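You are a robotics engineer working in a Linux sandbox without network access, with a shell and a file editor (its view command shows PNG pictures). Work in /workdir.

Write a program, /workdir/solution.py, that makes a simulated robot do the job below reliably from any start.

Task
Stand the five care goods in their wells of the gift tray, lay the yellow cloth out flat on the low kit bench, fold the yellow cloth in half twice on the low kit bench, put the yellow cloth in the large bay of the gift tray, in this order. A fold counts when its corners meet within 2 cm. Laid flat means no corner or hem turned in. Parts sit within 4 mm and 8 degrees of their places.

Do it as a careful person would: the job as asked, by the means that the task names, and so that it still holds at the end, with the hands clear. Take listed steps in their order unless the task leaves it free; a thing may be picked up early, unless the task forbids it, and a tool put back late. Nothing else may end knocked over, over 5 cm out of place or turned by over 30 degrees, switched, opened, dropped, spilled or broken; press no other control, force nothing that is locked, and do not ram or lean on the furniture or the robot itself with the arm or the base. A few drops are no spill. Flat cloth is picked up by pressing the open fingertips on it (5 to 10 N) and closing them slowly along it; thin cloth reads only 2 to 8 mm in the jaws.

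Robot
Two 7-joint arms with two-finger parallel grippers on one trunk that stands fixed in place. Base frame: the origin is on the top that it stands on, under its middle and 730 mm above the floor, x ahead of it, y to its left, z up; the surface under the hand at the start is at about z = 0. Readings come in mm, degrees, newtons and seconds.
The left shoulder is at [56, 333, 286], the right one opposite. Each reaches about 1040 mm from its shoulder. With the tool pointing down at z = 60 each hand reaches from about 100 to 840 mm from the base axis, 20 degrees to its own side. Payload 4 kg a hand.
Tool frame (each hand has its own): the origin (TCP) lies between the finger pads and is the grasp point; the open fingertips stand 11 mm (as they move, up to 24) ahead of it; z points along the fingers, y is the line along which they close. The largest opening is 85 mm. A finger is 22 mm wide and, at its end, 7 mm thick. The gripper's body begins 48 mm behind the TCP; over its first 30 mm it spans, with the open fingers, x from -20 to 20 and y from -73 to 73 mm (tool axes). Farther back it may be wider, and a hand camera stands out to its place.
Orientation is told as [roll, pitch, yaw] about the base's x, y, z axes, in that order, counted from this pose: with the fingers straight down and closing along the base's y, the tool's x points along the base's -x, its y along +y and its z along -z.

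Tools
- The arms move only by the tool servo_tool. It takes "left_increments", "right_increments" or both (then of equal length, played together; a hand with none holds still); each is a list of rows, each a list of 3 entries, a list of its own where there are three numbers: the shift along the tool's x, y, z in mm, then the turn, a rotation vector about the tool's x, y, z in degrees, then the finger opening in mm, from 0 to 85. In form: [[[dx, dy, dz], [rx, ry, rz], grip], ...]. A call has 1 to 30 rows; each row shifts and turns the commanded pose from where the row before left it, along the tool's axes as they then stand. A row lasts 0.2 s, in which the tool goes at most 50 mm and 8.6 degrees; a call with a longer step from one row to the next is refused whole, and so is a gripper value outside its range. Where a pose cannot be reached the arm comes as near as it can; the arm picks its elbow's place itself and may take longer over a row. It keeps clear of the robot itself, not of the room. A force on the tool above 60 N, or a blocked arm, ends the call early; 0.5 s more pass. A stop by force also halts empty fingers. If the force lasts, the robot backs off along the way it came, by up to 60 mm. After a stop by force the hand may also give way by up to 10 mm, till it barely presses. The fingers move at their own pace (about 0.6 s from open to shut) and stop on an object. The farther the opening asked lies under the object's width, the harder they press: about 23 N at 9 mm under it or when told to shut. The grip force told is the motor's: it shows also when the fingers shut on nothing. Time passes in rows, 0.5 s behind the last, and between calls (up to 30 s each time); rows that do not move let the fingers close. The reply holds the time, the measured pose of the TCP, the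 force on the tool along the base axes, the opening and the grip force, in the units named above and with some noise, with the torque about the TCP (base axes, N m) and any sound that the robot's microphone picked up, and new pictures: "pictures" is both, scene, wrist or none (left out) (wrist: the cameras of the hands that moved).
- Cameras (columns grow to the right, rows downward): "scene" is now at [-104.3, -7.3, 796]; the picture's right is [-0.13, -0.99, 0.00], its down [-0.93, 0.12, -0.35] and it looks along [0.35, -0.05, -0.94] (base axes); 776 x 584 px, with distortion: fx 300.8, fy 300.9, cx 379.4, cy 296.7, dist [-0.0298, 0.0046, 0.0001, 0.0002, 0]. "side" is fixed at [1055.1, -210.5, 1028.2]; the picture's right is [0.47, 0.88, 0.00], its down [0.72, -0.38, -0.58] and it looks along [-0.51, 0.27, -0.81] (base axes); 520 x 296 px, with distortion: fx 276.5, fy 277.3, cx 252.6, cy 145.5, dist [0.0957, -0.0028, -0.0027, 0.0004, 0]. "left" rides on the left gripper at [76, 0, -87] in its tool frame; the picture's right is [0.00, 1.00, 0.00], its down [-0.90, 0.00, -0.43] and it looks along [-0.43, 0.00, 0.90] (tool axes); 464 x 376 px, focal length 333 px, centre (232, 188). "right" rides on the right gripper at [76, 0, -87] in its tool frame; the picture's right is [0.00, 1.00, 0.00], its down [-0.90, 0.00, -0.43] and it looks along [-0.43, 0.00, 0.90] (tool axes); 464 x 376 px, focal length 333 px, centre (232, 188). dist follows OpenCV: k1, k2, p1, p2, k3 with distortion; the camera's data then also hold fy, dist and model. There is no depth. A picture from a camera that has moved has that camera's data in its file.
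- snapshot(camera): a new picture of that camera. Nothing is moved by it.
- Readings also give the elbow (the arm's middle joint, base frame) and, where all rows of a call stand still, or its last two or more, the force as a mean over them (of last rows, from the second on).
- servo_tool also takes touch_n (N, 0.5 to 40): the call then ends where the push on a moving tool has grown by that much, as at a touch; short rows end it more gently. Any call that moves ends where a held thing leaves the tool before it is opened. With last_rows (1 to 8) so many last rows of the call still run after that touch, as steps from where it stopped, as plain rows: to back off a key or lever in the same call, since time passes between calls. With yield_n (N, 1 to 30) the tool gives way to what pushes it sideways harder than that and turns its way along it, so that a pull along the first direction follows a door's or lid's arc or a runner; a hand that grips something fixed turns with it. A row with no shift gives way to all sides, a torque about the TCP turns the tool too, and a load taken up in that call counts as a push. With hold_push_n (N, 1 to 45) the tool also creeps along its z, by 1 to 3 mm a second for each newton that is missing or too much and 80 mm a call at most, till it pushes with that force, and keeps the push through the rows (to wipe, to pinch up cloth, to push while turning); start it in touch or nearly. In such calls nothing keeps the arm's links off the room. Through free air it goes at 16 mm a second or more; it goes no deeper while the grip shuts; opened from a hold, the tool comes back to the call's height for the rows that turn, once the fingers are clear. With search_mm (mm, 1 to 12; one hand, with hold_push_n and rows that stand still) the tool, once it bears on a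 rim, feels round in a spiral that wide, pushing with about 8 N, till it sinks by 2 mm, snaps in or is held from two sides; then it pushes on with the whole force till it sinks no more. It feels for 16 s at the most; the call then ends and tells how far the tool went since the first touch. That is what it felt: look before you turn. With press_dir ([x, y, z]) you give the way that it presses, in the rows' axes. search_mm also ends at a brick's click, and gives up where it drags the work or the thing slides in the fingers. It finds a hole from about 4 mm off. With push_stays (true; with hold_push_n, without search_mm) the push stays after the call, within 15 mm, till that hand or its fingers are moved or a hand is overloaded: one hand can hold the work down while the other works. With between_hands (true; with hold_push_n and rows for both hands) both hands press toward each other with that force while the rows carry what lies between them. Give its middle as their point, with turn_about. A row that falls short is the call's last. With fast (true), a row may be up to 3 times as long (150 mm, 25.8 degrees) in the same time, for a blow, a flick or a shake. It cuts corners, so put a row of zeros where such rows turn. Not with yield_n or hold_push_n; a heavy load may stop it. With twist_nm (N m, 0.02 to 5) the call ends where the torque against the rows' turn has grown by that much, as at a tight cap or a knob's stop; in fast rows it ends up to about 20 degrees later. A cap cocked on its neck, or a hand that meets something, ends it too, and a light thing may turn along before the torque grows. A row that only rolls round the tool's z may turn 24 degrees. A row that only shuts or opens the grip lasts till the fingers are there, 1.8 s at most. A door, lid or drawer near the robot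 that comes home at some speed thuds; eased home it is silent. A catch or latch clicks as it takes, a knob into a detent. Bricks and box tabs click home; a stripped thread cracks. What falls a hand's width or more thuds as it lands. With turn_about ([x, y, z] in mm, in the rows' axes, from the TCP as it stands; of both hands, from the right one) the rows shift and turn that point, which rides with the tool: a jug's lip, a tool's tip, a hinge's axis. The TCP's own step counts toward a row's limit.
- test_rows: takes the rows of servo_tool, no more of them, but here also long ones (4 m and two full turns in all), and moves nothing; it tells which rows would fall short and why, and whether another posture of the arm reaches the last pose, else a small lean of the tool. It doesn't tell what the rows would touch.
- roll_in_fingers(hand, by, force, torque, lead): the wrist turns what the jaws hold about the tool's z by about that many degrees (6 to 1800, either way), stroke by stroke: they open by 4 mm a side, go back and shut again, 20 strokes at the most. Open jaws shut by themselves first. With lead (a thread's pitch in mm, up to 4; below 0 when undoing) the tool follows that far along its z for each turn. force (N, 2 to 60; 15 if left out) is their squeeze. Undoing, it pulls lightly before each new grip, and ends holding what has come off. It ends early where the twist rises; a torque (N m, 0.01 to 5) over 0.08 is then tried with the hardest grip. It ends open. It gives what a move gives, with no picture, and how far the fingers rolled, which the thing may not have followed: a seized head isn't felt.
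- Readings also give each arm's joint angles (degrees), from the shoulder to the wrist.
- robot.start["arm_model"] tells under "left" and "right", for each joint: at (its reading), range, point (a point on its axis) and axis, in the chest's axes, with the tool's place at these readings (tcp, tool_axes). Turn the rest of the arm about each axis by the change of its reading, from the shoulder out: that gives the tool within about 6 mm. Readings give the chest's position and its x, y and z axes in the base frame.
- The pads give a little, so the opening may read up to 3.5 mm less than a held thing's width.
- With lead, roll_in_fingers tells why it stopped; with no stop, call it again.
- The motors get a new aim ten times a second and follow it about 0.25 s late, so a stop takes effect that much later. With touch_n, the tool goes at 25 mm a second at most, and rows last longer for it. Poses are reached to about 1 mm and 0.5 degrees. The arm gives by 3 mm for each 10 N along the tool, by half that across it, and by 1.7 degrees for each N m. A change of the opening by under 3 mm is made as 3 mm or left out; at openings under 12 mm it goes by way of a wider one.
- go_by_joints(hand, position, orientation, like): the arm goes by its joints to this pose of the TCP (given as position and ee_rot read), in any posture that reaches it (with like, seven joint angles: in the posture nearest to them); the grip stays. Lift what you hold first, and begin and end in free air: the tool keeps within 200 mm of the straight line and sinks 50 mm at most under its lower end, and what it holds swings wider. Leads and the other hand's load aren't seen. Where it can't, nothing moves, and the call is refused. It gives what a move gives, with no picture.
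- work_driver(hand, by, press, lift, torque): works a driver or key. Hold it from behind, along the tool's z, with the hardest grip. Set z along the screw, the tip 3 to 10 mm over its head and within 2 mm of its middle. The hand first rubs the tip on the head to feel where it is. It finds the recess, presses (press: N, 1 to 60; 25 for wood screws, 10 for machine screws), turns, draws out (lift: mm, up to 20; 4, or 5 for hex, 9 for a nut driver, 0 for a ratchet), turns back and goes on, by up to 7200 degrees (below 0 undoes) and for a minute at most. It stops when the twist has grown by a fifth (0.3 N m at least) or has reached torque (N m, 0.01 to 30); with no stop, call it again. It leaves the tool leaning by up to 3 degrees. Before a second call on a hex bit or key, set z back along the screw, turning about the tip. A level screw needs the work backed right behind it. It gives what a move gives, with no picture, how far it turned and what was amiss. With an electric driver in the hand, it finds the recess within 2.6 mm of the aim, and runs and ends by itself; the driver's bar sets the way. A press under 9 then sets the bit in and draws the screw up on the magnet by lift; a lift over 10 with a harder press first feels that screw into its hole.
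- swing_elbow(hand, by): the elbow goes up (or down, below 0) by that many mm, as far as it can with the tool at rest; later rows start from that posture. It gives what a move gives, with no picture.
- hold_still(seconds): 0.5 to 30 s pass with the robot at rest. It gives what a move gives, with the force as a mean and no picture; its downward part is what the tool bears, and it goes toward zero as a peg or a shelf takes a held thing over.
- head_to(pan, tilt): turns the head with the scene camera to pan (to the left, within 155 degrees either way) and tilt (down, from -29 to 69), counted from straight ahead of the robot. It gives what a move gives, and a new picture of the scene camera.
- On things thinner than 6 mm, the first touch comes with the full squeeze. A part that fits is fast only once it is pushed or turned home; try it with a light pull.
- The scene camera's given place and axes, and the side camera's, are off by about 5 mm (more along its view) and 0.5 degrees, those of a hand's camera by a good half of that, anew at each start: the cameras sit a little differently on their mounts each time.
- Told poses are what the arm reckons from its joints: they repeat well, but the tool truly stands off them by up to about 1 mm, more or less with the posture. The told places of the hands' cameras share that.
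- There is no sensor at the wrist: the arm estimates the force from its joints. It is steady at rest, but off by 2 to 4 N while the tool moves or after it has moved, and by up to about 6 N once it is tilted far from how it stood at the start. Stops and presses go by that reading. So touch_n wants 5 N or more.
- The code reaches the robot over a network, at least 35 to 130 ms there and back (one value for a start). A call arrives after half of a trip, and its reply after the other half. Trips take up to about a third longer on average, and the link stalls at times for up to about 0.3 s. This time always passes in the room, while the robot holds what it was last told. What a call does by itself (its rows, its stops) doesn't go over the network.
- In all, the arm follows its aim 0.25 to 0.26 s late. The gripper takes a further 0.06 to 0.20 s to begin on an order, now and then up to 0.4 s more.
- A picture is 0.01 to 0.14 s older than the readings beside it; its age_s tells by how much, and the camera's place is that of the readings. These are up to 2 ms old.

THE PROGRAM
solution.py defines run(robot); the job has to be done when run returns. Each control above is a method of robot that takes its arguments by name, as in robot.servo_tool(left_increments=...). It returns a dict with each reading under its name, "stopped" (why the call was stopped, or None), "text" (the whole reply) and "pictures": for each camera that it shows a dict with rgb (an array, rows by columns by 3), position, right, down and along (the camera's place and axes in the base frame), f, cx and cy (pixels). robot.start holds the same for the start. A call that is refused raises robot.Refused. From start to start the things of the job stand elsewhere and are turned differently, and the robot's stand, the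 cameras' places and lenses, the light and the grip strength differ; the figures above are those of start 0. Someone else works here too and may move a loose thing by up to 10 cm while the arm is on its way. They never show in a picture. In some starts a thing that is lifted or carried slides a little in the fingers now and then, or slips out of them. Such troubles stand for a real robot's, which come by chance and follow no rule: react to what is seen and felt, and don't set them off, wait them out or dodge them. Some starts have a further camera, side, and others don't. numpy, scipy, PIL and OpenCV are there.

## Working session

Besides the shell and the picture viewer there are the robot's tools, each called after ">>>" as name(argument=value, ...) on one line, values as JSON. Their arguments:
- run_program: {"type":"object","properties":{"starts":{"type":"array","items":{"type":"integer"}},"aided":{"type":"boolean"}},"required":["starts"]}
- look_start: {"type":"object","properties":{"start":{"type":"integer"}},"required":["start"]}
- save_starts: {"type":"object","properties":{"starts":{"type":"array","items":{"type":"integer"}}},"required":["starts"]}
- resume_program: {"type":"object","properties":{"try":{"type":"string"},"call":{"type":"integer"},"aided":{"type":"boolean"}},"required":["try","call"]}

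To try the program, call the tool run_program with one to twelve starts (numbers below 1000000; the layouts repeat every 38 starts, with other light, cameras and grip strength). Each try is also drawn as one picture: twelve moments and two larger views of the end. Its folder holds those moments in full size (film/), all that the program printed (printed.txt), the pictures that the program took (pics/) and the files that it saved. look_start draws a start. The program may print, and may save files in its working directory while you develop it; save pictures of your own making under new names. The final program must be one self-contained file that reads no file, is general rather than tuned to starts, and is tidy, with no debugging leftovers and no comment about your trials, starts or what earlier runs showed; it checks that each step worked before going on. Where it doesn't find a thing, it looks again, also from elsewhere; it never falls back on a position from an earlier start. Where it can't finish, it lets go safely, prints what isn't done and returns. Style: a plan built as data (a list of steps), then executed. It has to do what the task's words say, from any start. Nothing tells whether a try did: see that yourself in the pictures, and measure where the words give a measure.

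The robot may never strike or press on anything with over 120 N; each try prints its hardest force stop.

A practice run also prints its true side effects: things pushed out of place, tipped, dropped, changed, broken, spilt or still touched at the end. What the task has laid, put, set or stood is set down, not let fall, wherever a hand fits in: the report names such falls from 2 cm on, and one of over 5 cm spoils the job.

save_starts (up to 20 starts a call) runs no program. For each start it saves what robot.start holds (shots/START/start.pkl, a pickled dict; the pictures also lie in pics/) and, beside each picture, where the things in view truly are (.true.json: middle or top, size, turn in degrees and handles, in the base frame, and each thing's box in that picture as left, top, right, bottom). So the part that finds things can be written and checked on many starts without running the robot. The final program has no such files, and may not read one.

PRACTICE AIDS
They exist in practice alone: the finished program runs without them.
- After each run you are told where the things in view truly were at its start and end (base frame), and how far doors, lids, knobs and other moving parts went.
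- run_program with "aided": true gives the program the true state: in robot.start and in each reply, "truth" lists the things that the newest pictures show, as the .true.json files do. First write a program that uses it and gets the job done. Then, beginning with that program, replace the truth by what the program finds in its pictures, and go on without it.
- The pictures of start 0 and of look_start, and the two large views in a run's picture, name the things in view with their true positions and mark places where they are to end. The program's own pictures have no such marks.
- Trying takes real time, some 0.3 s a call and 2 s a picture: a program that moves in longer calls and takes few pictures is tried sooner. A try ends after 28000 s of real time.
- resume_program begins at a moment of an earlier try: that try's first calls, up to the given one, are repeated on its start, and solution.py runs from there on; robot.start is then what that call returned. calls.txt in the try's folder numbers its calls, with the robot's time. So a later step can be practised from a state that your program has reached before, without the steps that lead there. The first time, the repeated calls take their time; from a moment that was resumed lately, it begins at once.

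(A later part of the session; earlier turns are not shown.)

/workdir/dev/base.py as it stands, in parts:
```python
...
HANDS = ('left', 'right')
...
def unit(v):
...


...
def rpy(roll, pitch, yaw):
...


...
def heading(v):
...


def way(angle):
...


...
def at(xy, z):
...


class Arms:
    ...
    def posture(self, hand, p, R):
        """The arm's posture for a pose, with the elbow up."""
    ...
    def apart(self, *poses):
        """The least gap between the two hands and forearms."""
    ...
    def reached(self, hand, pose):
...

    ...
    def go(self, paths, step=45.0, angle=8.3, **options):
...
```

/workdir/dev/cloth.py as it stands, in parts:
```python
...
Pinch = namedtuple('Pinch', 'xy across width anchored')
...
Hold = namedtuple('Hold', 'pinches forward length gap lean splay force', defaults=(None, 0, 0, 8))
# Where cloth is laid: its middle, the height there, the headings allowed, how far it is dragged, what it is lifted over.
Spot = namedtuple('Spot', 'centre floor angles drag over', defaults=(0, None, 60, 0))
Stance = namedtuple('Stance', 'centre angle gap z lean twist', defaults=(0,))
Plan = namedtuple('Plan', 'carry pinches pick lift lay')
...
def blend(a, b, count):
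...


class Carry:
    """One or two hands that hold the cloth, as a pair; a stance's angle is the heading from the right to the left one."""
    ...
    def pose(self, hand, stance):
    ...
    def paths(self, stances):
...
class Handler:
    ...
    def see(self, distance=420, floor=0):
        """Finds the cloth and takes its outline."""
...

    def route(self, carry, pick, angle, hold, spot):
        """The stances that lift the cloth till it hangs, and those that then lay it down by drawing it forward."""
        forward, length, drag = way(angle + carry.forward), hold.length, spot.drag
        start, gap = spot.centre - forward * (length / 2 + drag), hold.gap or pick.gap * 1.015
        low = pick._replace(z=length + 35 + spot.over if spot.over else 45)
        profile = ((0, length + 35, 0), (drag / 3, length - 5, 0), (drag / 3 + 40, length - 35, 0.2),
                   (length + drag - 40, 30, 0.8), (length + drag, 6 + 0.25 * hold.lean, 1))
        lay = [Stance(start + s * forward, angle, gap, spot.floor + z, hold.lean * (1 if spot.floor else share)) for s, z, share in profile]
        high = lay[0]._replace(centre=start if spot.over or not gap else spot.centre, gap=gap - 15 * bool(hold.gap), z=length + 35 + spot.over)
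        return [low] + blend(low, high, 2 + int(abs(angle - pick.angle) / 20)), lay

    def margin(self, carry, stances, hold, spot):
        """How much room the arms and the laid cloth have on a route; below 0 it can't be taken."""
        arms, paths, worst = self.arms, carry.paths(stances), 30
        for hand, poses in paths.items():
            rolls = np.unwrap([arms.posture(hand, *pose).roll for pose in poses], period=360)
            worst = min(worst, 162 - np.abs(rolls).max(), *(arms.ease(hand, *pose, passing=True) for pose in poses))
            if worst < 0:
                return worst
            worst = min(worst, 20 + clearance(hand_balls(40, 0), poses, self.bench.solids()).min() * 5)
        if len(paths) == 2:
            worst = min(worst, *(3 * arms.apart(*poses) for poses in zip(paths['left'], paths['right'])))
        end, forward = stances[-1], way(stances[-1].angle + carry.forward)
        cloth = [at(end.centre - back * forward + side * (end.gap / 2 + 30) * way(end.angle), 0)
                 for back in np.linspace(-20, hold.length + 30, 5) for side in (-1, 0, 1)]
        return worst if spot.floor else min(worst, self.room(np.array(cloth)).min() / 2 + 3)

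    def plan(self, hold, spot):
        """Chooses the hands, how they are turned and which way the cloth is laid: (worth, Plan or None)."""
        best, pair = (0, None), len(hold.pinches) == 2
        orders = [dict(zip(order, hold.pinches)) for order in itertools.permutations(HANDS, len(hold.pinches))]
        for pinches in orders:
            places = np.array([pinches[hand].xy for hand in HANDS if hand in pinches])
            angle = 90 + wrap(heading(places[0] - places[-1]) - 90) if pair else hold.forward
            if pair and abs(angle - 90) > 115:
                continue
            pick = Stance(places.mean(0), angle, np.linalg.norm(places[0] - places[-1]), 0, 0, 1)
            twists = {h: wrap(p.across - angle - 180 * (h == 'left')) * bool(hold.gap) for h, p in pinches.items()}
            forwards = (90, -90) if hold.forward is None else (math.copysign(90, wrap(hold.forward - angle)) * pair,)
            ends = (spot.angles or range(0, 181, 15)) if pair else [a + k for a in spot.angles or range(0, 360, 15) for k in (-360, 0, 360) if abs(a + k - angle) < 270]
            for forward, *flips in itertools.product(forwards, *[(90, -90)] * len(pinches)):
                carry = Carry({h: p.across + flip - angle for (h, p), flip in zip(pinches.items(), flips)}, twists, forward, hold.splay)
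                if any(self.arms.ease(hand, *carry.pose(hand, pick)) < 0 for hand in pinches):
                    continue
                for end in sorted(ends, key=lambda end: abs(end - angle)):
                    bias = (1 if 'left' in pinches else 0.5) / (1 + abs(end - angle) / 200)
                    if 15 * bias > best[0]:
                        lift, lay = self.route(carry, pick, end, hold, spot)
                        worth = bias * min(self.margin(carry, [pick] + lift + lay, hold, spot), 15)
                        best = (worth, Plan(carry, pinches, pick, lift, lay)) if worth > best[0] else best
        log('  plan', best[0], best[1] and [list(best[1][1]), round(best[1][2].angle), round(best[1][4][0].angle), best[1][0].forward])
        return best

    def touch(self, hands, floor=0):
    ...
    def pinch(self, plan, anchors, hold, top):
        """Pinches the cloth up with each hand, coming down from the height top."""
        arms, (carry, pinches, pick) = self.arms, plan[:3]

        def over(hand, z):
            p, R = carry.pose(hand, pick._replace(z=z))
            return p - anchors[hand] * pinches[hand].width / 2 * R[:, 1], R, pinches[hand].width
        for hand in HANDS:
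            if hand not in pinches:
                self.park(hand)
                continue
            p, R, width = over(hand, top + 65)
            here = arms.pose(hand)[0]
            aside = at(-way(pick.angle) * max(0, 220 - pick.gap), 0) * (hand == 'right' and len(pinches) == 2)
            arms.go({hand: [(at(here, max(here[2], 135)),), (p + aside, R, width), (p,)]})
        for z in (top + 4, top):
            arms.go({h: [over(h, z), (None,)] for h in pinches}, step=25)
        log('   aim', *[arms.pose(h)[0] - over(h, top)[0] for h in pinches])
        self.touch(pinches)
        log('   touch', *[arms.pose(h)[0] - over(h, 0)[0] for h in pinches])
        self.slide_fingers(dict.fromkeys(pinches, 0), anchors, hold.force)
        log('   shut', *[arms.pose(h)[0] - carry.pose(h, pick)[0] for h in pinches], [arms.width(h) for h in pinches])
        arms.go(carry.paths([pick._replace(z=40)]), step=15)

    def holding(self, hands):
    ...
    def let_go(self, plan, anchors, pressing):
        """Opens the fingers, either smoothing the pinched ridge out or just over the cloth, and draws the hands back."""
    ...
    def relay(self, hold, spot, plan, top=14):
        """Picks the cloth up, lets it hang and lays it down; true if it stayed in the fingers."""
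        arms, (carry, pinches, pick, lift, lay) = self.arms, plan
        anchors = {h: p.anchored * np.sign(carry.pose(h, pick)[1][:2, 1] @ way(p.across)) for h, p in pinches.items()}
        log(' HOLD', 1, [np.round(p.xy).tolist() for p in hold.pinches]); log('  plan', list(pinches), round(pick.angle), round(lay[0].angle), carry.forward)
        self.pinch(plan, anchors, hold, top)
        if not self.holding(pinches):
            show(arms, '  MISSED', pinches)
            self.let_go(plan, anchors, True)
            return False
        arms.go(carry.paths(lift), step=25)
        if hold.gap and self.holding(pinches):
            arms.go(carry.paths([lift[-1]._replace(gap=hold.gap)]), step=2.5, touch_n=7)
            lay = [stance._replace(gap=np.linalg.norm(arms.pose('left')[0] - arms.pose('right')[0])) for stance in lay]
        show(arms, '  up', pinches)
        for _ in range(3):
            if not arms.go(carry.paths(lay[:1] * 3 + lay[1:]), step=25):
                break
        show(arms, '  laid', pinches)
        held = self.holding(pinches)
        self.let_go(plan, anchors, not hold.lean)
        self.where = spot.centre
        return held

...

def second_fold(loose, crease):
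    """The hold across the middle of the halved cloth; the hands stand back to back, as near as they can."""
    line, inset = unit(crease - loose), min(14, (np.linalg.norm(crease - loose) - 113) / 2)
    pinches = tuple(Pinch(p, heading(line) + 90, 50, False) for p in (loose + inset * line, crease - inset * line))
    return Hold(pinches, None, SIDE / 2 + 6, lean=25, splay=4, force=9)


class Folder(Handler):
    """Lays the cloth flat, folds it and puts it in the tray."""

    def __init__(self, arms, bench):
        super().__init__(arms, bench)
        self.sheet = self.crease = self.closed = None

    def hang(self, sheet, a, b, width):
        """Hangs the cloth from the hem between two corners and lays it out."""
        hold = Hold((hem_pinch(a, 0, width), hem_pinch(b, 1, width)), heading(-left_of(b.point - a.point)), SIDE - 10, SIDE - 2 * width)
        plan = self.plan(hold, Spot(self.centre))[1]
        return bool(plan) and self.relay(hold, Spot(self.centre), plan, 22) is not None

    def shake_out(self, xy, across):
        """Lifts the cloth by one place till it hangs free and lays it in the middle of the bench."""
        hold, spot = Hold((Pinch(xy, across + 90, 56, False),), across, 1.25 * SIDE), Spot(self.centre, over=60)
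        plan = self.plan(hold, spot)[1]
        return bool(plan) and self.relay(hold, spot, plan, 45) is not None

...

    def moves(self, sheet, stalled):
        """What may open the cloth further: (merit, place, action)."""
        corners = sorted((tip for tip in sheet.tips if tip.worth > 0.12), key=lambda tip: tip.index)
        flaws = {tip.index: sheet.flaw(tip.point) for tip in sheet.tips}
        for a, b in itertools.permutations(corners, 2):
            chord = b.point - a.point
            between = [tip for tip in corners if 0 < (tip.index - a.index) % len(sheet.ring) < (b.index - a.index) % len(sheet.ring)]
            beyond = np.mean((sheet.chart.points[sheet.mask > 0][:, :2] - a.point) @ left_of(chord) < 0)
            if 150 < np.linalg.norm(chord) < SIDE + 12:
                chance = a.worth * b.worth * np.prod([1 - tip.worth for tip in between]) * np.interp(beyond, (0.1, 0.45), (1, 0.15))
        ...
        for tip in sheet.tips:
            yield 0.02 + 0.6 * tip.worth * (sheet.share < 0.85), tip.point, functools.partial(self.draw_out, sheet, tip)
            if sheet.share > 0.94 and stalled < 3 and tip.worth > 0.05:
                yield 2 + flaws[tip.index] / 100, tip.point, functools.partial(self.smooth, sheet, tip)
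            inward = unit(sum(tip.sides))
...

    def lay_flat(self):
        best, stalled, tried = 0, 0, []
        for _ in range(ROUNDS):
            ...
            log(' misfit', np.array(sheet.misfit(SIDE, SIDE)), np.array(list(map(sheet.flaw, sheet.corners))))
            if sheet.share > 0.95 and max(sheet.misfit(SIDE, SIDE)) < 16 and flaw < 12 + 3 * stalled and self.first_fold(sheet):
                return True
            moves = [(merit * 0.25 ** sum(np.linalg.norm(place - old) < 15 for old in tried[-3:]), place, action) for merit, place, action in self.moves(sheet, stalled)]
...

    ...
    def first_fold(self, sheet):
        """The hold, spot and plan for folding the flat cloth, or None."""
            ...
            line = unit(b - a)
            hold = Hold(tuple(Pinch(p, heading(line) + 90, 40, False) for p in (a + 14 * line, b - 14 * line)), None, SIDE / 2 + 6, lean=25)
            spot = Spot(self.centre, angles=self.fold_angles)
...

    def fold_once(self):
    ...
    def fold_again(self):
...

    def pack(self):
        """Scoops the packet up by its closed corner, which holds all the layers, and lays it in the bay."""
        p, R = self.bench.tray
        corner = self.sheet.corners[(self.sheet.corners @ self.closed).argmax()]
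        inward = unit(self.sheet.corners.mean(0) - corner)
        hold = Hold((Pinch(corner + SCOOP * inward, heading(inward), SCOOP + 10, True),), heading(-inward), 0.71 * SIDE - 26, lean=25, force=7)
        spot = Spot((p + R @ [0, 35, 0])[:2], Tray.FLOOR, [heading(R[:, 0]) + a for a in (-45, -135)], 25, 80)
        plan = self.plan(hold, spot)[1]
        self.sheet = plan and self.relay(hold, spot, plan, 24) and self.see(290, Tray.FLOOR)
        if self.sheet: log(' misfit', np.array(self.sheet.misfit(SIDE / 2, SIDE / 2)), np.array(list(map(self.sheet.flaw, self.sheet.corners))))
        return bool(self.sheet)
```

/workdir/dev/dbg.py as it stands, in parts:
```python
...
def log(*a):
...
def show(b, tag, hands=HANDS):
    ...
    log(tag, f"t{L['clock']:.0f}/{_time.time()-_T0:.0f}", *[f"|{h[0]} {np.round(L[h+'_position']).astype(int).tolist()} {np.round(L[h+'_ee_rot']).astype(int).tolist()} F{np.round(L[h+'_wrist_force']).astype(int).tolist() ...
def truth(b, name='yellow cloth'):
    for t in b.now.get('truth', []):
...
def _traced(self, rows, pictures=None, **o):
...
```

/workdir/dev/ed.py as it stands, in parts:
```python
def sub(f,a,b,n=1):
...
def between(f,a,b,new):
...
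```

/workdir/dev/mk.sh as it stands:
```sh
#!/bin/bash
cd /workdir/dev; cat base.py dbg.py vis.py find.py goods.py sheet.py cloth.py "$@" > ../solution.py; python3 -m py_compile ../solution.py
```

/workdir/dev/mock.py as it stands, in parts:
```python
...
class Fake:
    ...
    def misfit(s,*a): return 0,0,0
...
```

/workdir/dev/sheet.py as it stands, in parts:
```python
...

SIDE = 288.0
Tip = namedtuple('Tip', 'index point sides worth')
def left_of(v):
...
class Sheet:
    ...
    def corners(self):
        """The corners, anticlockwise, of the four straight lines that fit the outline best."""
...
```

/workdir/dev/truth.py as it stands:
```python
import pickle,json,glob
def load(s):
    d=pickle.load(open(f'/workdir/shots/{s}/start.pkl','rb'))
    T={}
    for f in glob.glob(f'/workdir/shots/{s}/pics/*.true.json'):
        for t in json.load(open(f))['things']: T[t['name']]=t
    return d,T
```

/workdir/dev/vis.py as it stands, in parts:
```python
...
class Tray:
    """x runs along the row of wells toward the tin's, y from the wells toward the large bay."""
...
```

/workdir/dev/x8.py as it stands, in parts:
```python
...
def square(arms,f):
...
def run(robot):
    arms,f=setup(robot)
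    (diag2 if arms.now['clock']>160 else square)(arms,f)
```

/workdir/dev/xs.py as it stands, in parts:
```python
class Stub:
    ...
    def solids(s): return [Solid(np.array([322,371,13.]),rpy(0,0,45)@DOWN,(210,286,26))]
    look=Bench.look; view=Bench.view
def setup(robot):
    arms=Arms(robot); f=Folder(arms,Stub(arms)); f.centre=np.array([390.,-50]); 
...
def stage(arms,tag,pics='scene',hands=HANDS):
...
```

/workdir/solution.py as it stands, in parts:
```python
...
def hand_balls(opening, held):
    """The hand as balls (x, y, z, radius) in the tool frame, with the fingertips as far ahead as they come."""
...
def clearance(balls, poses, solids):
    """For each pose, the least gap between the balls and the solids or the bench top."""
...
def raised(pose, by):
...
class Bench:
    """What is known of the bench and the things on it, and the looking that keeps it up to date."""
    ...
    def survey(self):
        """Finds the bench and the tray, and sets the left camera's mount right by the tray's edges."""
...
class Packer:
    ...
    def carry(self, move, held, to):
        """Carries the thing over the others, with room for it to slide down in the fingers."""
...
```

```bash
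cd /workdir/dev; cat ed.py mock.py t22.py; sed -n '/^def hand_balls/,/^def clear/p;/^def backed/,+3p' goods.py vis.py find.py; python3 - <<'E'
import pickle
print({round(float(pickle.load(open(f'/workdir/shots/{s}/start.pkl','rb'))['pictures']['scene']['position'][2]),1):s for s in range(38)}.__len__())
E
```

```text
def sub(f,a,b,n=1):
    f='/workdir/dev/'+f; s=open(f).read(); assert s.count(a)>=1,(f,a); open(f,'w').write(s.replace(a,b) if n==0 else s.replace(a,b,n))
def between(f,a,b,new):
    f='/workdir/dev/'+f; s=open(f).read(); i=s.index(a); j=s.index(b,i) if b else len(s); open(f,'w').write(s[:i]+new+s[j:])
import os; os.makedirs('/tmp/mock',exist_ok=True)
from sv import *
import sv,time
from truth import load
class Rb:
    class Refused(Exception): pass
    def __init__(s,d): s.start=d; s.now=dict(d); s.now['stopped']=None; s.now['pictures']={}
    def servo_tool(s,touch_n=None,**k):
        n=s.now=dict(s.now)
        for h in HANDS:
            rows=k.get(h+'_increments')
            if not rows: continue
            p,R=np.array(n[h+'_position'],float),rpy(*n[h+'_ee_rot']); n['clock']+=.2*len(rows)/(1+('left_increments' in k and 'right_increments' in k))
            for d,r,g in rows:
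                assert np.linalg.norm(d)<=50 and np.linalg.norm(r)<=8.6 and 0<=g<=85,(d,r,g)
                p=p+R@d; R=R@turn(r); p[2]=max(p[2],24)
            n[h+'_position']=p.tolist(); n[h+'_ee_rot']=Rotation.from_matrix(R@DOWN).as_euler('xyz',degrees=True).tolist(); n[h+'_gripper_width']=max(g,2)
            j=list(n[h+'_joint angles']); j[6]=s.arms.posture(h,p,R).roll*SIGN[h]; n[h+'_joint angles']=j
        return n
def setup(s):
    d,T=load(s); rb=Rb(d); arms=rb.arms=Arms(rb); b=Bench(arms); v=View(d['pictures']['scene']); b.top=find_bench(v)
    c=np.array([322,371.]) if s not in (6,18,20,31,34) else np.array([286,336.]); b.tray=at(c,0),turn([0,0,45]); b.note_heap([v],c,520)
    for k in GOODS: b.goods[k]=b.well(k)
    os.chdir('/tmp/mock'); return Folder(arms,b)
def loud(*a):
    if not a[0].startswith(('   tip','   aim','   touch','   shut')): print(*[np.round(x,1) if isinstance(x,(float,np.ndarray)) else x for x in a])
class Fake:
    def __init__(s,c,a,l,w): s.corners=np.array([c+way(a)*x*w/2+way(a+90)*y*l/2 for x,y in ((1,1),(-1,1),(-1,-1),(1,-1))]); s.middle=c
    def misfit(s,*a): return 0,0,0
    def flaw(s,c): return 0
from mock import *
sv.log=loud; sv.show=lambda *a:0; sv.SCOOP=34
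for s,i in ():
    F=setup(s); sh=mk(sheets(f'018_start{s}')[i]); t=time.time(); print('==',s,i,[round(t.worth,2) for t in sh.tips])
    for merit,place,action in sorted(F.moves(sh,0),key=lambda m:-m[0]):
        print(action.func.__name__,round(merit,2),place.round())
        if action(): break
    print(round(time.time()-t,1))
for s,a in ((0,10),(6,50)):
    F=setup(s); F.sheet=Fake(F.centre,a,288,288); t=time.time()
    sv.log=lambda *a:0; print(F.fold_angles); sv.log=loud
    F.see=lambda *a:Fake(F.centre,heading(F.crease),288,144); print(F.fold_once(),time.time()-t)
    F.see=lambda *a:Fake(F.centre,heading(F.closed)+45,144,144); print(F.fold_again(),time.time()-t); S=F.sheet; c0=F.closed
    for k in range(4): F.sheet=S; F.closed=way(heading(c0)+90*k); F.pack()
def hand_balls(opening, held):
    """The hand as balls (x, y, z, radius) in the tool frame, with the fingertips as far ahead as they come."""
    tip = tip_length(held)
    balls = [[x, side * (opening / 2 + y), tip - 2 - back, 2]
             for back, thick in ((0, 7), (8, 7), (16, 7.5), (26, 12), (38, 17))
             for y in (2, thick - 2) for x in (-9, 0, 9) for side in (1, -1)]
    balls += [[0, side * (opening / 2 + 12), tip - 54, 14] for side in (1, -1)]
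    balls += [[0, y, -68, 20] for y in (-53, -27, 0, 27, 53)] + [[-30, 0, -100, 24]]
    balls += [[78, y, -100, 22] for y in (-25, 0, 25)] + [[0, 0, z, 48] for z in range(-125, -330, -40)]
    return np.array(balls)


def clearance(balls, poses, solids):
def backed(pose, by):
    return pose[0] - by * pose[1][:, 2], pose[1]


9
```

```bash
cd /workdir/dev; cp cloth.py cloth_019.py; python3 - <<'E'
from ed import *
sub('sheet.py','SIDE = 288.0','SIDE = 295.0')
sub('cloth.py',"defaults=(0, None, 60, 0))","defaults=(0, None, (150, 100, 60), 0))")
sub('cloth.py',"'centre floor angles drag over'","'centre floor angles drags over'")
between('cloth.py','    def route(','    def margin(','''    def route(self, carry, pick, angle, hold, spot, drag):
        """The stances that lift the cloth till it hangs, and those that then lay it down by drawing it forward."""
        forward, length = way(angle + carry.forward), hold.length
        start, gap = spot.centre - forward * (length / 2 + drag), hold.gap or pick.gap * 1.015
        low = pick._replace(z=length + 35 + spot.over if spot.over else 45 if hold.gap else length + 25)
        profile = ((0, length + 35, 0), (5, length + 10, 0), (0.6 * drag + 15, length - 24, 0.1),
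                   (length + drag - 40, 30, 0.8), (length + drag, 6 + 0.25 * hold.lean, 1))
        lay = [Stance(start + s * forward, angle, gap, spot.floor + z, hold.lean * share) for s, z, share in profile]
        high = lay[0]._replace(centre=start if spot.over or not gap else spot.centre, gap=gap - 15 * bool(hold.gap), z=length + 35 + spot.over)
        return [low] + blend(low, high, 2 + int(abs(angle - pick.angle) / 20)), lay

''')
between('cloth.py','                for end in sorted(ends','        log(\'  plan\', best','''                for end, drag in itertools.product(sorted(ends, key=lambda end: abs(end - angle)), spot.drags):
                    bias = (1 if 'left' in pinches else 0.5) / (1 + abs(end - angle) / 200) * drag
                    if 10 * bias > best[0]:
                        lift, lay = self.route(carry, pick, end, hold, spot, drag)
                        worth = bias * min(self.margin(carry, [pick] + lift + lay, hold, spot), 10)
                        best = (worth, Plan(carry, pinches, pick, lift, lay)) if worth > best[0] else best
''')
sub('cloth.py',"best[1][0].forward])","best[1][0].forward, round(np.linalg.norm(best[1][4][0].centre-best[1][4][-1].centre)-hold.length)])")
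sub('cloth.py',"heading(-left_of(b.point - a.point)), SIDE - 10, SIDE - 2 * width)\n        plan = self.plan(hold, Spot(self.centre))[1]\n        return bool(plan) and self.relay(hold, Spot(self.centre), plan, 22) is not None",
 "heading(-left_of(b.point - a.point)), SIDE - 25, SIDE - 2 * width - 7)\n        spot = Spot(self.centre, drags=(60,))\n        plan = self.plan(hold, spot)[1]\n        return bool(plan) and self.relay(hold, spot, plan, 22) is not None")
sub('cloth.py',"1.25 * SIDE), Spot(self.centre, over=60)","1.2 * SIDE), Spot(self.centre, drags=(60,), over=60)")
sub('cloth.py',"< SIDE + 12:","< SIDE + 5:")
sub('cloth.py',"sheet.share < 0.85","sheet.share < 0.81")
sub('cloth.py',"sheet.share > 0.94","sheet.share > 0.895")
sub('cloth.py',"if sheet.share > 0.95 and max(sheet.misfit(SIDE, SIDE)) < 16 and flaw < 12 + 3 * stalled and self.first_fold(sheet):\n                return True",
"""if sheet.share > 0.89 and max(sheet.misfit(SIDE - 8, SIDE - 8)) < 16 and flaw < 15 + 3 * stalled:
                if stretches < 2 and self.square(sheet):
                    stretches += 1
                    continue
                if flaw < 12 + 3 * stalled and self.first_fold(sheet):
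                    return True""")
sub('cloth.py',"best, stalled, tried = 0, 0, []","best, stalled, stretches, tried = 0, 0, 0, []")
sub('cloth.py',"    def moves(self",'''    def square(self, sheet):
        """Pulls the shorter diagonal of a skewed cloth out; false if it needs none or can't be reached."""
        a, b = min(sheet.corners[::2], sheet.corners[1::2], key=lambda ends: np.linalg.norm(ends[0] - ends[1]))
        lack = math.sqrt(2) * SIDE - np.linalg.norm(a - b)
        log('  lack', lack)
        return lack > 9 and self.stretch(a + 30 * unit(b - a), b + 30 * unit(a - b), lack / 2 + 2)

    def moves(self''')
sub('cloth.py',"\n\ndef second_fold(",'''
    def stretch(self, a, b, by):
        """Presses on two places and draws them apart; false if the hands can't reach them."""
        arms, options = self.arms, []
        for ends, *flips in itertools.product(((a, b), (b, a)), *[range(0, 360, 90)] * 2):
            poses = {h: (at(xy, 42), rpy(0, 0, heading(a - b) + flip)) for h, xy, flip in zip(HANDS, ends, flips)}
            room = clearance(hand_balls(22, 22), list(poses.values()), self.bench.solids()).min() - 15
            options.append((min(*(arms.ease(h, *poses[h]) for h in HANDS), arms.apart(*poses.values()) / 2, room), poses))
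        ease, poses = max(options, key=lambda option: option[0])
        log(' HOLD', 1, np.round([a, b]).tolist()); log('  plan stretch', ease)
        if ease < 3:
            return False
        for hand, (p, R) in poses.items():
            here = arms.pose(hand)[0]
            arms.go({hand: [(at(here, max(here[2], 135)),), (at(p, 110), R, 22), (p,)]})
        self.touch(HANDS)
        arms.go({h: [(None,), (arms.pose(h)[0] + at(by * unit(poses[h][0][:2] - (a + b) / 2), 0),)] for h in HANDS}, step=3, hold_push_n=7)
        arms.go({h: [raised(arms.pose(h), 15), raised(arms.pose(h), 110)] for h in HANDS}, step=25)
        self.where = (a + b) / 2
        return True


def second_fold(''')
between('cloth.py',"    line, inset = unit(crease","\n\nclass Folder","""    line, (inner, width, force, splay) = unit(crease - loose), V2
    pinches = tuple(Pinch(p, heading(line) + 90, width, False) for p in (loose + 14 * line, crease - inner * line))
    return Hold(pinches, None, (SIDE - width) / 2 + 10, lean=25, splay=splay, force=force)
""")
sub('cloth.py',"None, SIDE / 2 + 6, lean=25)","None, SIDE / 2 - 10, lean=25)")
between('cloth.py',"    def pack(self)",None,'''    def pack(self):
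        """Gathers the four loose corners in one hand, so that they can't part, and lays the packet in the bay."""
        p, R = self.bench.tray
        corner = self.sheet.corners[(self.sheet.corners @ self.closed).argmin()]
        inward = unit(self.sheet.corners.mean(0) - corner)
        inset, width, force = V3
        hold = Hold((Pinch(corner + inset * inward, heading(inward) + 90, width, False),), heading(-inward), 0.71 * SIDE - 2 * inset, force=force)
        spot = Spot((p + R @ [0, 35, 0])[:2], Tray.FLOOR, [heading(R[:, 0]) + a for a in (45, 135, 225, 315)], (60,), 80)
        plan = self.plan(hold, spot)[1]
        self.sheet = plan and self.relay(hold, spot, plan, 24) and self.see(290, Tray.FLOOR)
        if self.sheet: log(' misfit', np.array(self.sheet.misfit(SIDE / 2, SIDE / 2)), np.array(list(map(self.sheet.flaw, self.sheet.corners))))
        return bool(self.sheet)
''')
sub('cloth.py',"self.let_go(plan, anchors, not hold.lean)","self.let_go(plan, anchors, not hold.lean and not spot.floor)")
sub('cloth.py',"        arms.go(carry.paths([pick._replace(z=40)]), step=15)\n","        if WATCH: stage(arms, 'shut', 'wrist', pinches)\n        arms.go(carry.paths([pick._replace(z=40)]), step=15)\n        if WATCH: stage(arms, 'z40', 'wrist', pinches)\n")
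sub('cloth.py',"        show(arms, '  up', pinches)\n","        show(arms, '  up', pinches)\n        if WATCH: stage(arms, 'up', 'wrist', pinches)\n")
sub('cloth.py',"        show(arms, '  laid', pinches)\n","        show(arms, '  laid', pinches)\n        if WATCH: stage(arms, 'laid', 'wrist', pinches)\n")
from truth import load
K={}
for s in range(38):
    d,T=load(s); c=T['yellow cloth']['centre']; K[int(c[0]),int(c[1])]=s
print(len(K))
open('starts.py','w').write(f"\nSTARTS={K}\ndef which(arms):\n    c=np.array(truth(arms)['centre'][:2]); return STARTS[min(STARTS,key=lambda k:np.linalg.norm(c-k))]\n")
E
cat > x7.py <<'E'
ROUNDS=9; WATCH=False
V2=(14,50,9,4); V3=(22,76,8)
def run(robot):
    global V2,V3,WATCH
    arms=Arms(robot); k=[0,3,5,6,14,17,22,30,9,20,1,2].index(which(arms))
    V2=[(14,50,9,4),(30,50,9,8),(14,36,9,4),(6,50,14,3)][k%4]; V3=[(22,76,8),(28,40,9),(18,64,8)][k%3]; log('V',V2,V3)
    bench=Bench(arms); bench.survey(); f=Folder(arms,bench); out=[]
    for step in (f.lay_flat,f.fold_once,f.fold_again,f.pack):
        WATCH=step in (f.fold_again,f.pack)
        ok=step(); log('STEP',step.__name__,ok,arms.now['clock'],_traced.n)
        C=np.array(truth(arms)['own_corners']); D=np.sort(np.linalg.norm(C[:,None]-C,axis=-1),axis=1)
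        out.append(round(D[:,1 if step==f.fold_once else 3].max()))
        if not ok: break
    print(ok,out)
E
./mk.sh xs.py starts.py x7.py; sed -i 's/^def setup(robot)/def resumed(robot)/' xs.py; sed -i 's/setup(robot)/resumed(robot)/' x8.py;  ./mk.sh xs.py starts.py x7.py
cat > t22.py <<'E'
from mock import *
sv.log=loud; sv.show=lambda *a:0
for s,a in ((0,10),(6,50)):
    F=setup(s); F.sheet=Fake(F.centre,a,288,288); t=time.time(); F.square(F.sheet)
    sv.log=lambda *a:0; print(F.fold_angles); sv.log=loud
    F.see=lambda *a:Fake(F.centre,heading(F.crease),295,147); print(F.fold_once(),time.time()-t); S1=F.sheet
    for sv.V2 in [(14,50,9,4),(30,50,9,8),(6,50,14,3)]:
        F.sheet=S1; F.see=lambda *a:Fake(F.centre,heading(F.closed)+45,147,147); print(F.fold_again(),time.time()-t); S=F.sheet; c0=F.closed
    for k in range(4): F.sheet=S; F.closed=way(heading(c0)+90*k); F.pack()
E
export OMP_NUM_THREADS=1 OPENBLAS_NUM_THREADS=1; python3 t22.py 2>&1 | grep -v "HOLD\|misfit\|plan \["
```

```text
38
  lack 9.9
  plan stretch 4.9
[75, 90]
  plan 1131.7 [['left', 'right'], 10, 75, -90, 150]
  plan 1332.9 [['left', 'right'], 100, 75, -90, 150]
True 10.39667296409607
  plan 1395.3 [['left', 'right'], 165, 180, 90, 150]
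True 10.695457458496094
  plan 1135.0 [['left', 'right'], 165, 180, 90, 150]
True 11.14360785484314
  plan 1342.3 [['left', 'right'], 165, 180, 90, 150]
True 11.47687292098999
  plan 273.8 [['left'], 135, 90, 0.0, 60]
  plan 200.3 [['left'], -135, -270, 0.0, 60]
  plan 200.3 [['left'], -45, 90, 0.0, 60]
  plan 273.8 [['left'], 45, 90, 0.0, 60]
  lack 9.9
  plan stretch 4.9
[0, 15, 165, 180]
  plan 543.0 [['left', 'right'], 50, 165, -90, 100]
  plan 1140.3 [['left', 'right'], 140, 165, -90, 150]
True 11.4488205909729
  plan 930.2 [['right', 'left'], 75, 90, -90, 100]
True 12.267095565795898
  plan 1230.0 [['right', 'left'], 75, 90, -90, 150]
True 13.024284839630127
  plan 930.2 [['right', 'left'], 75, 90, -90, 100]
True 13.822972297668457
  plan 0 None
  plan 0 None
  plan 0 None
  plan 0 None
```

```bash
cd /workdir/dev; cat > t26.py <<'E'
from mock import *
for s in (0,6):
  F=setup(s); p,R=F.bench.tray; arms=F.arms
  for lean in (0,20):
   for ang in (0,90,180,270):
    for yaw in (0,180):
        hold=Hold((),0,165,lean=lean); spot=Spot((p+R@[0,35,0])[:2],6,None,None,80); carry=Carry({'left':yaw},{'left':0},0,0)
        lift,lay=F.route(carry,Stance(F.centre,ang,0,0,0,1),ang,hold,spot,60); P=carry.paths(lay)['left']
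        print(s,lean,ang,yaw,[round(arms.ease('left',*q,passing=True)) for q in P],[round(arms.posture('left',*q).roll) for q in P],clearance(hand_balls(40,0),P,F.bench.solids()).min().round())
E
python3 t26.py
```

```text
0 0 0 0 [-12, -8, 0, 12, 20] [-148, -149, -157, -168, -169] 4.0
0 0 0 180 [-12, -8, 0, 12, 20] [32, 31, 23, 12, 11] 4.0
0 0 90 0 [10, 13, 14, 5, 8] [72, 73, 83, 114, 121] 4.0
0 0 90 180 [10, 13, 14, 5, 8] [-108, -107, -97, -66, -59] 4.0
0 0 180 0 [28, 29, 27, -7, -40] [9, 9, 11, 17, -158] 4.0
0 0 180 180 [28, 29, 27, -7, -40] [-171, -171, -169, -163, 22] 4.0
0 0 270 0 [19, 20, 21, 0, -1] [-50, -50, -57, -85, -95] 4.0
0 0 270 180 [19, 20, 21, 0, -1] [130, 130, 123, 95, 85] 4.0
0 20 0 0 [-12, -8, 1, 33, 48] [-148, -149, -160, -174, -175] 0.0
0 20 0 180 [-12, -8, 1, 33, 48] [32, 31, 20, 6, 5] 0.0
0 20 90 0 [10, 13, 14, 16, 26] [72, 73, 88, 151, 157] 6.0
0 20 90 180 [10, 13, 14, 16, 26] [-108, -107, -92, -29, -23] 6.0
0 20 180 0 [28, 29, 25, -31, -41] [9, 9, 11, -168, -133] 6.0
0 20 180 180 [28, 29, 25, -31, -41] [-171, -171, -169, 12, 47] 6.0
0 20 270 0 [19, 20, 20, 2, 6] [-50, -50, -61, -148, -161] 6.0
0 20 270 180 [19, 20, 20, 2, 6] [130, 130, 119, 32, 19] 6.0
6 0 0 0 [-22, -19, -7, 1, 9] [-157, -158, -167, -174, -175] 4.0
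6 0 0 180 [-22, -19, -7, 1, 9] [23, 22, 13, 6, 5] 4.0
6 0 90 0 [7, 10, 8, -6, -4] [60, 61, 72, 109, 118] 4.0
6 0 90 180 [7, 10, 8, -6, -4] [-120, -119, -108, -71, -62] 4.0
6 0 180 0 [22, 24, 22, -18, -40] [4, 4, 5, 9, -168] 4.0
6 0 180 180 [22, 24, 22, -18, -40] [-176, -176, -175, -171, 12] 4.0
6 0 270 0 [12, 13, 12, -9, -10] [-50, -51, -60, -95, -106] 4.0
6 0 270 180 [12, 13, 12, -9, -10] [130, 129, 120, 85, 74] 4.0
6 20 0 0 [-22, -19, -6, 23, 37] [-157, -158, -169, -177, -178] 0.0
6 20 0 180 [-22, -19, -6, 23, 37] [23, 22, 11, 3, 2] 0.0
6 20 90 0 [7, 10, 8, 3, 12] [60, 61, 77, 156, 163] 6.0
6 20 90 180 [7, 10, 8, 3, 12] [-120, -119, -103, -24, -17] 6.0
6 20 180 0 [22, 24, 20, -38, -51] [4, 4, 5, -163, -129] 6.0
6 20 180 180 [22, 24, 20, -38, -51] [-176, -176, -175, 17, 51] 6.0
6 20 270 0 [12, 13, 11, -4, 3] [-50, -51, -64, -158, -167] 6.0
6 20 270 180 [12, 13, 11, -4, 3] [130, 129, 116, 22, 13] 6.0
```

```bash
cd /workdir/dev; python3 - <<'E'
from ed import *
sub('cloth.py',"'centre floor angles drags over', defaults=(0, None, (150, 100, 60), 0))","'centre floor angles drags over lean', defaults=(0, None, (150, 100, 60), 0, 0))")
sub('cloth.py',"spot.floor + z, hold.lean * share)","spot.floor + z, spot.lean + (hold.lean - spot.lean) * share)")
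sub('cloth.py',"(60,), 80)","(60,), 80, 25)")
E
./mk.sh xs.py starts.py x7.py; export OMP_NUM_THREADS=1 OPENBLAS_NUM_THREADS=1; python3 t22.py 2>&1 | grep "\['left'\]\|None"
```

```text
  plan 160.2 [['left'], 135, 90, 0.0, 60]
  plan ['left'] 135 90 0.0
  plan 183.7 [['left'], -135, 0, 0.0, 60]
  plan ['left'] -135 0 0.0
  plan 308.2 [['left'], -45, 0, 0.0, 60]
  plan ['left'] -45 0 0.0
  plan 317.1 [['left'], 45, 90, 0.0, 60]
  plan ['left'] 45 90 0.0
  plan 0 None
  plan 0 None
  plan 0 None
  plan 0 None
```

```bash
cd /workdir/dev; cat > t26.py <<'E'
from mock import *
for s in (6,):
  F=setup(s); p,R=F.bench.tray; arms=F.arms
  for l0,lean in ((25,0),(35,0),(35,10),(40,15)):
   for ang in (0,90):
    for yaw in (180,):
        hold=Hold((),0,165,lean=lean); spot=Spot((p+R@[0,35,0])[:2],6,None,None,80,l0); carry=Carry({'left':yaw},{'left':0},0,0)
        lift,lay=F.route(carry,Stance(F.centre,ang,0,0,0,1),ang,hold,spot,60); P=carry.paths(lift+lay)['left']
        print(s,l0,lean,ang,yaw,[round(arms.ease('left',*q,passing=True)) for q in P],[round(arms.posture('left',*q).roll) for q in P],clearance(hand_balls(40,0),P,F.bench.solids()).min().round(), [round(x) for x in arms.posture('left',*P[3])[1:]])
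E
python3 t26.py
```

```text
6 25 0 0 180 [28, 16, 0, 6, 8, 10, 8, 9] [-48, -32, 7, 6, 5, 4, 4, 5] 4.0 [301, -6, 3, 76, 6]
6 25 0 90 180 [28, 16, 0, 6, 7, 4, -4, -4] [-138, -119, -75, -66, -61, -51, -47, -62] 4.0 [302, -6, 30, 58, -66]
6 35 0 0 180 [28, 19, 9, 16, 13, 17, 11, 9] [-48, -29, 5, 4, 4, 3, 4, 5] 4.0 [318, 5, 3, 79, 4]
6 35 0 90 180 [28, 14, 4, 9, 5, 4, -3, -4] [-138, -112, -58, -47, -41, -35, -41, -62] 4.0 [290, 0, 37, 63, -47]
6 35 10 0 180 [28, 19, 9, 16, 13, 17, 21, 23] [-48, -29, 5, 4, 4, 3, 3, 3] 2.0 [318, 5, 3, 79, 4]
6 35 10 90 180 [28, 14, 4, 9, 5, 4, 2, 3] [-138, -112, -58, -47, -41, -33, -25, -26] 5.0 [290, 0, 37, 63, -47]
6 40 15 0 180 [28, 21, 14, 18, 16, 21, 28, 30] [-48, -28, 4, 4, 3, 3, 2, 3] 1.0 [327, 10, 3, 80, 4]
6 40 15 90 180 [28, 13, 7, 8, 4, 5, 6, 8] [-138, -108, -50, -39, -33, -26, -19, -20] 5.0 [285, 4, 40, 65, -39]
```

```bash
cd /workdir/dev; python3 - <<'E'
from ed import *
sub('cloth.py',"(60,), 80, 25)","(60,), 80, 35)")
E
./mk.sh xs.py starts.py x7.py; export OMP_NUM_THREADS=1 OPENBLAS_NUM_THREADS=1; python3 t22.py 2>&1 | grep "\['left'\],\|None"
```

```text
  plan 130.1 [['left'], 135, 90, 0.0, 60]
  plan 358.2 [['left'], -135, 0, 0.0, 60]
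  plan 489.8 [['left'], -45, 0, 0.0, 60]
  plan 489.8 [['left'], 45, 0, 0.0, 60]
  plan 318.8 [['left'], -135, 0, 0.0, 60]
  plan 436.0 [['left'], -45, 0, 0.0, 60]
  plan 436.0 [['left'], 45, 0, 0.0, 60]
  plan 0 None
```

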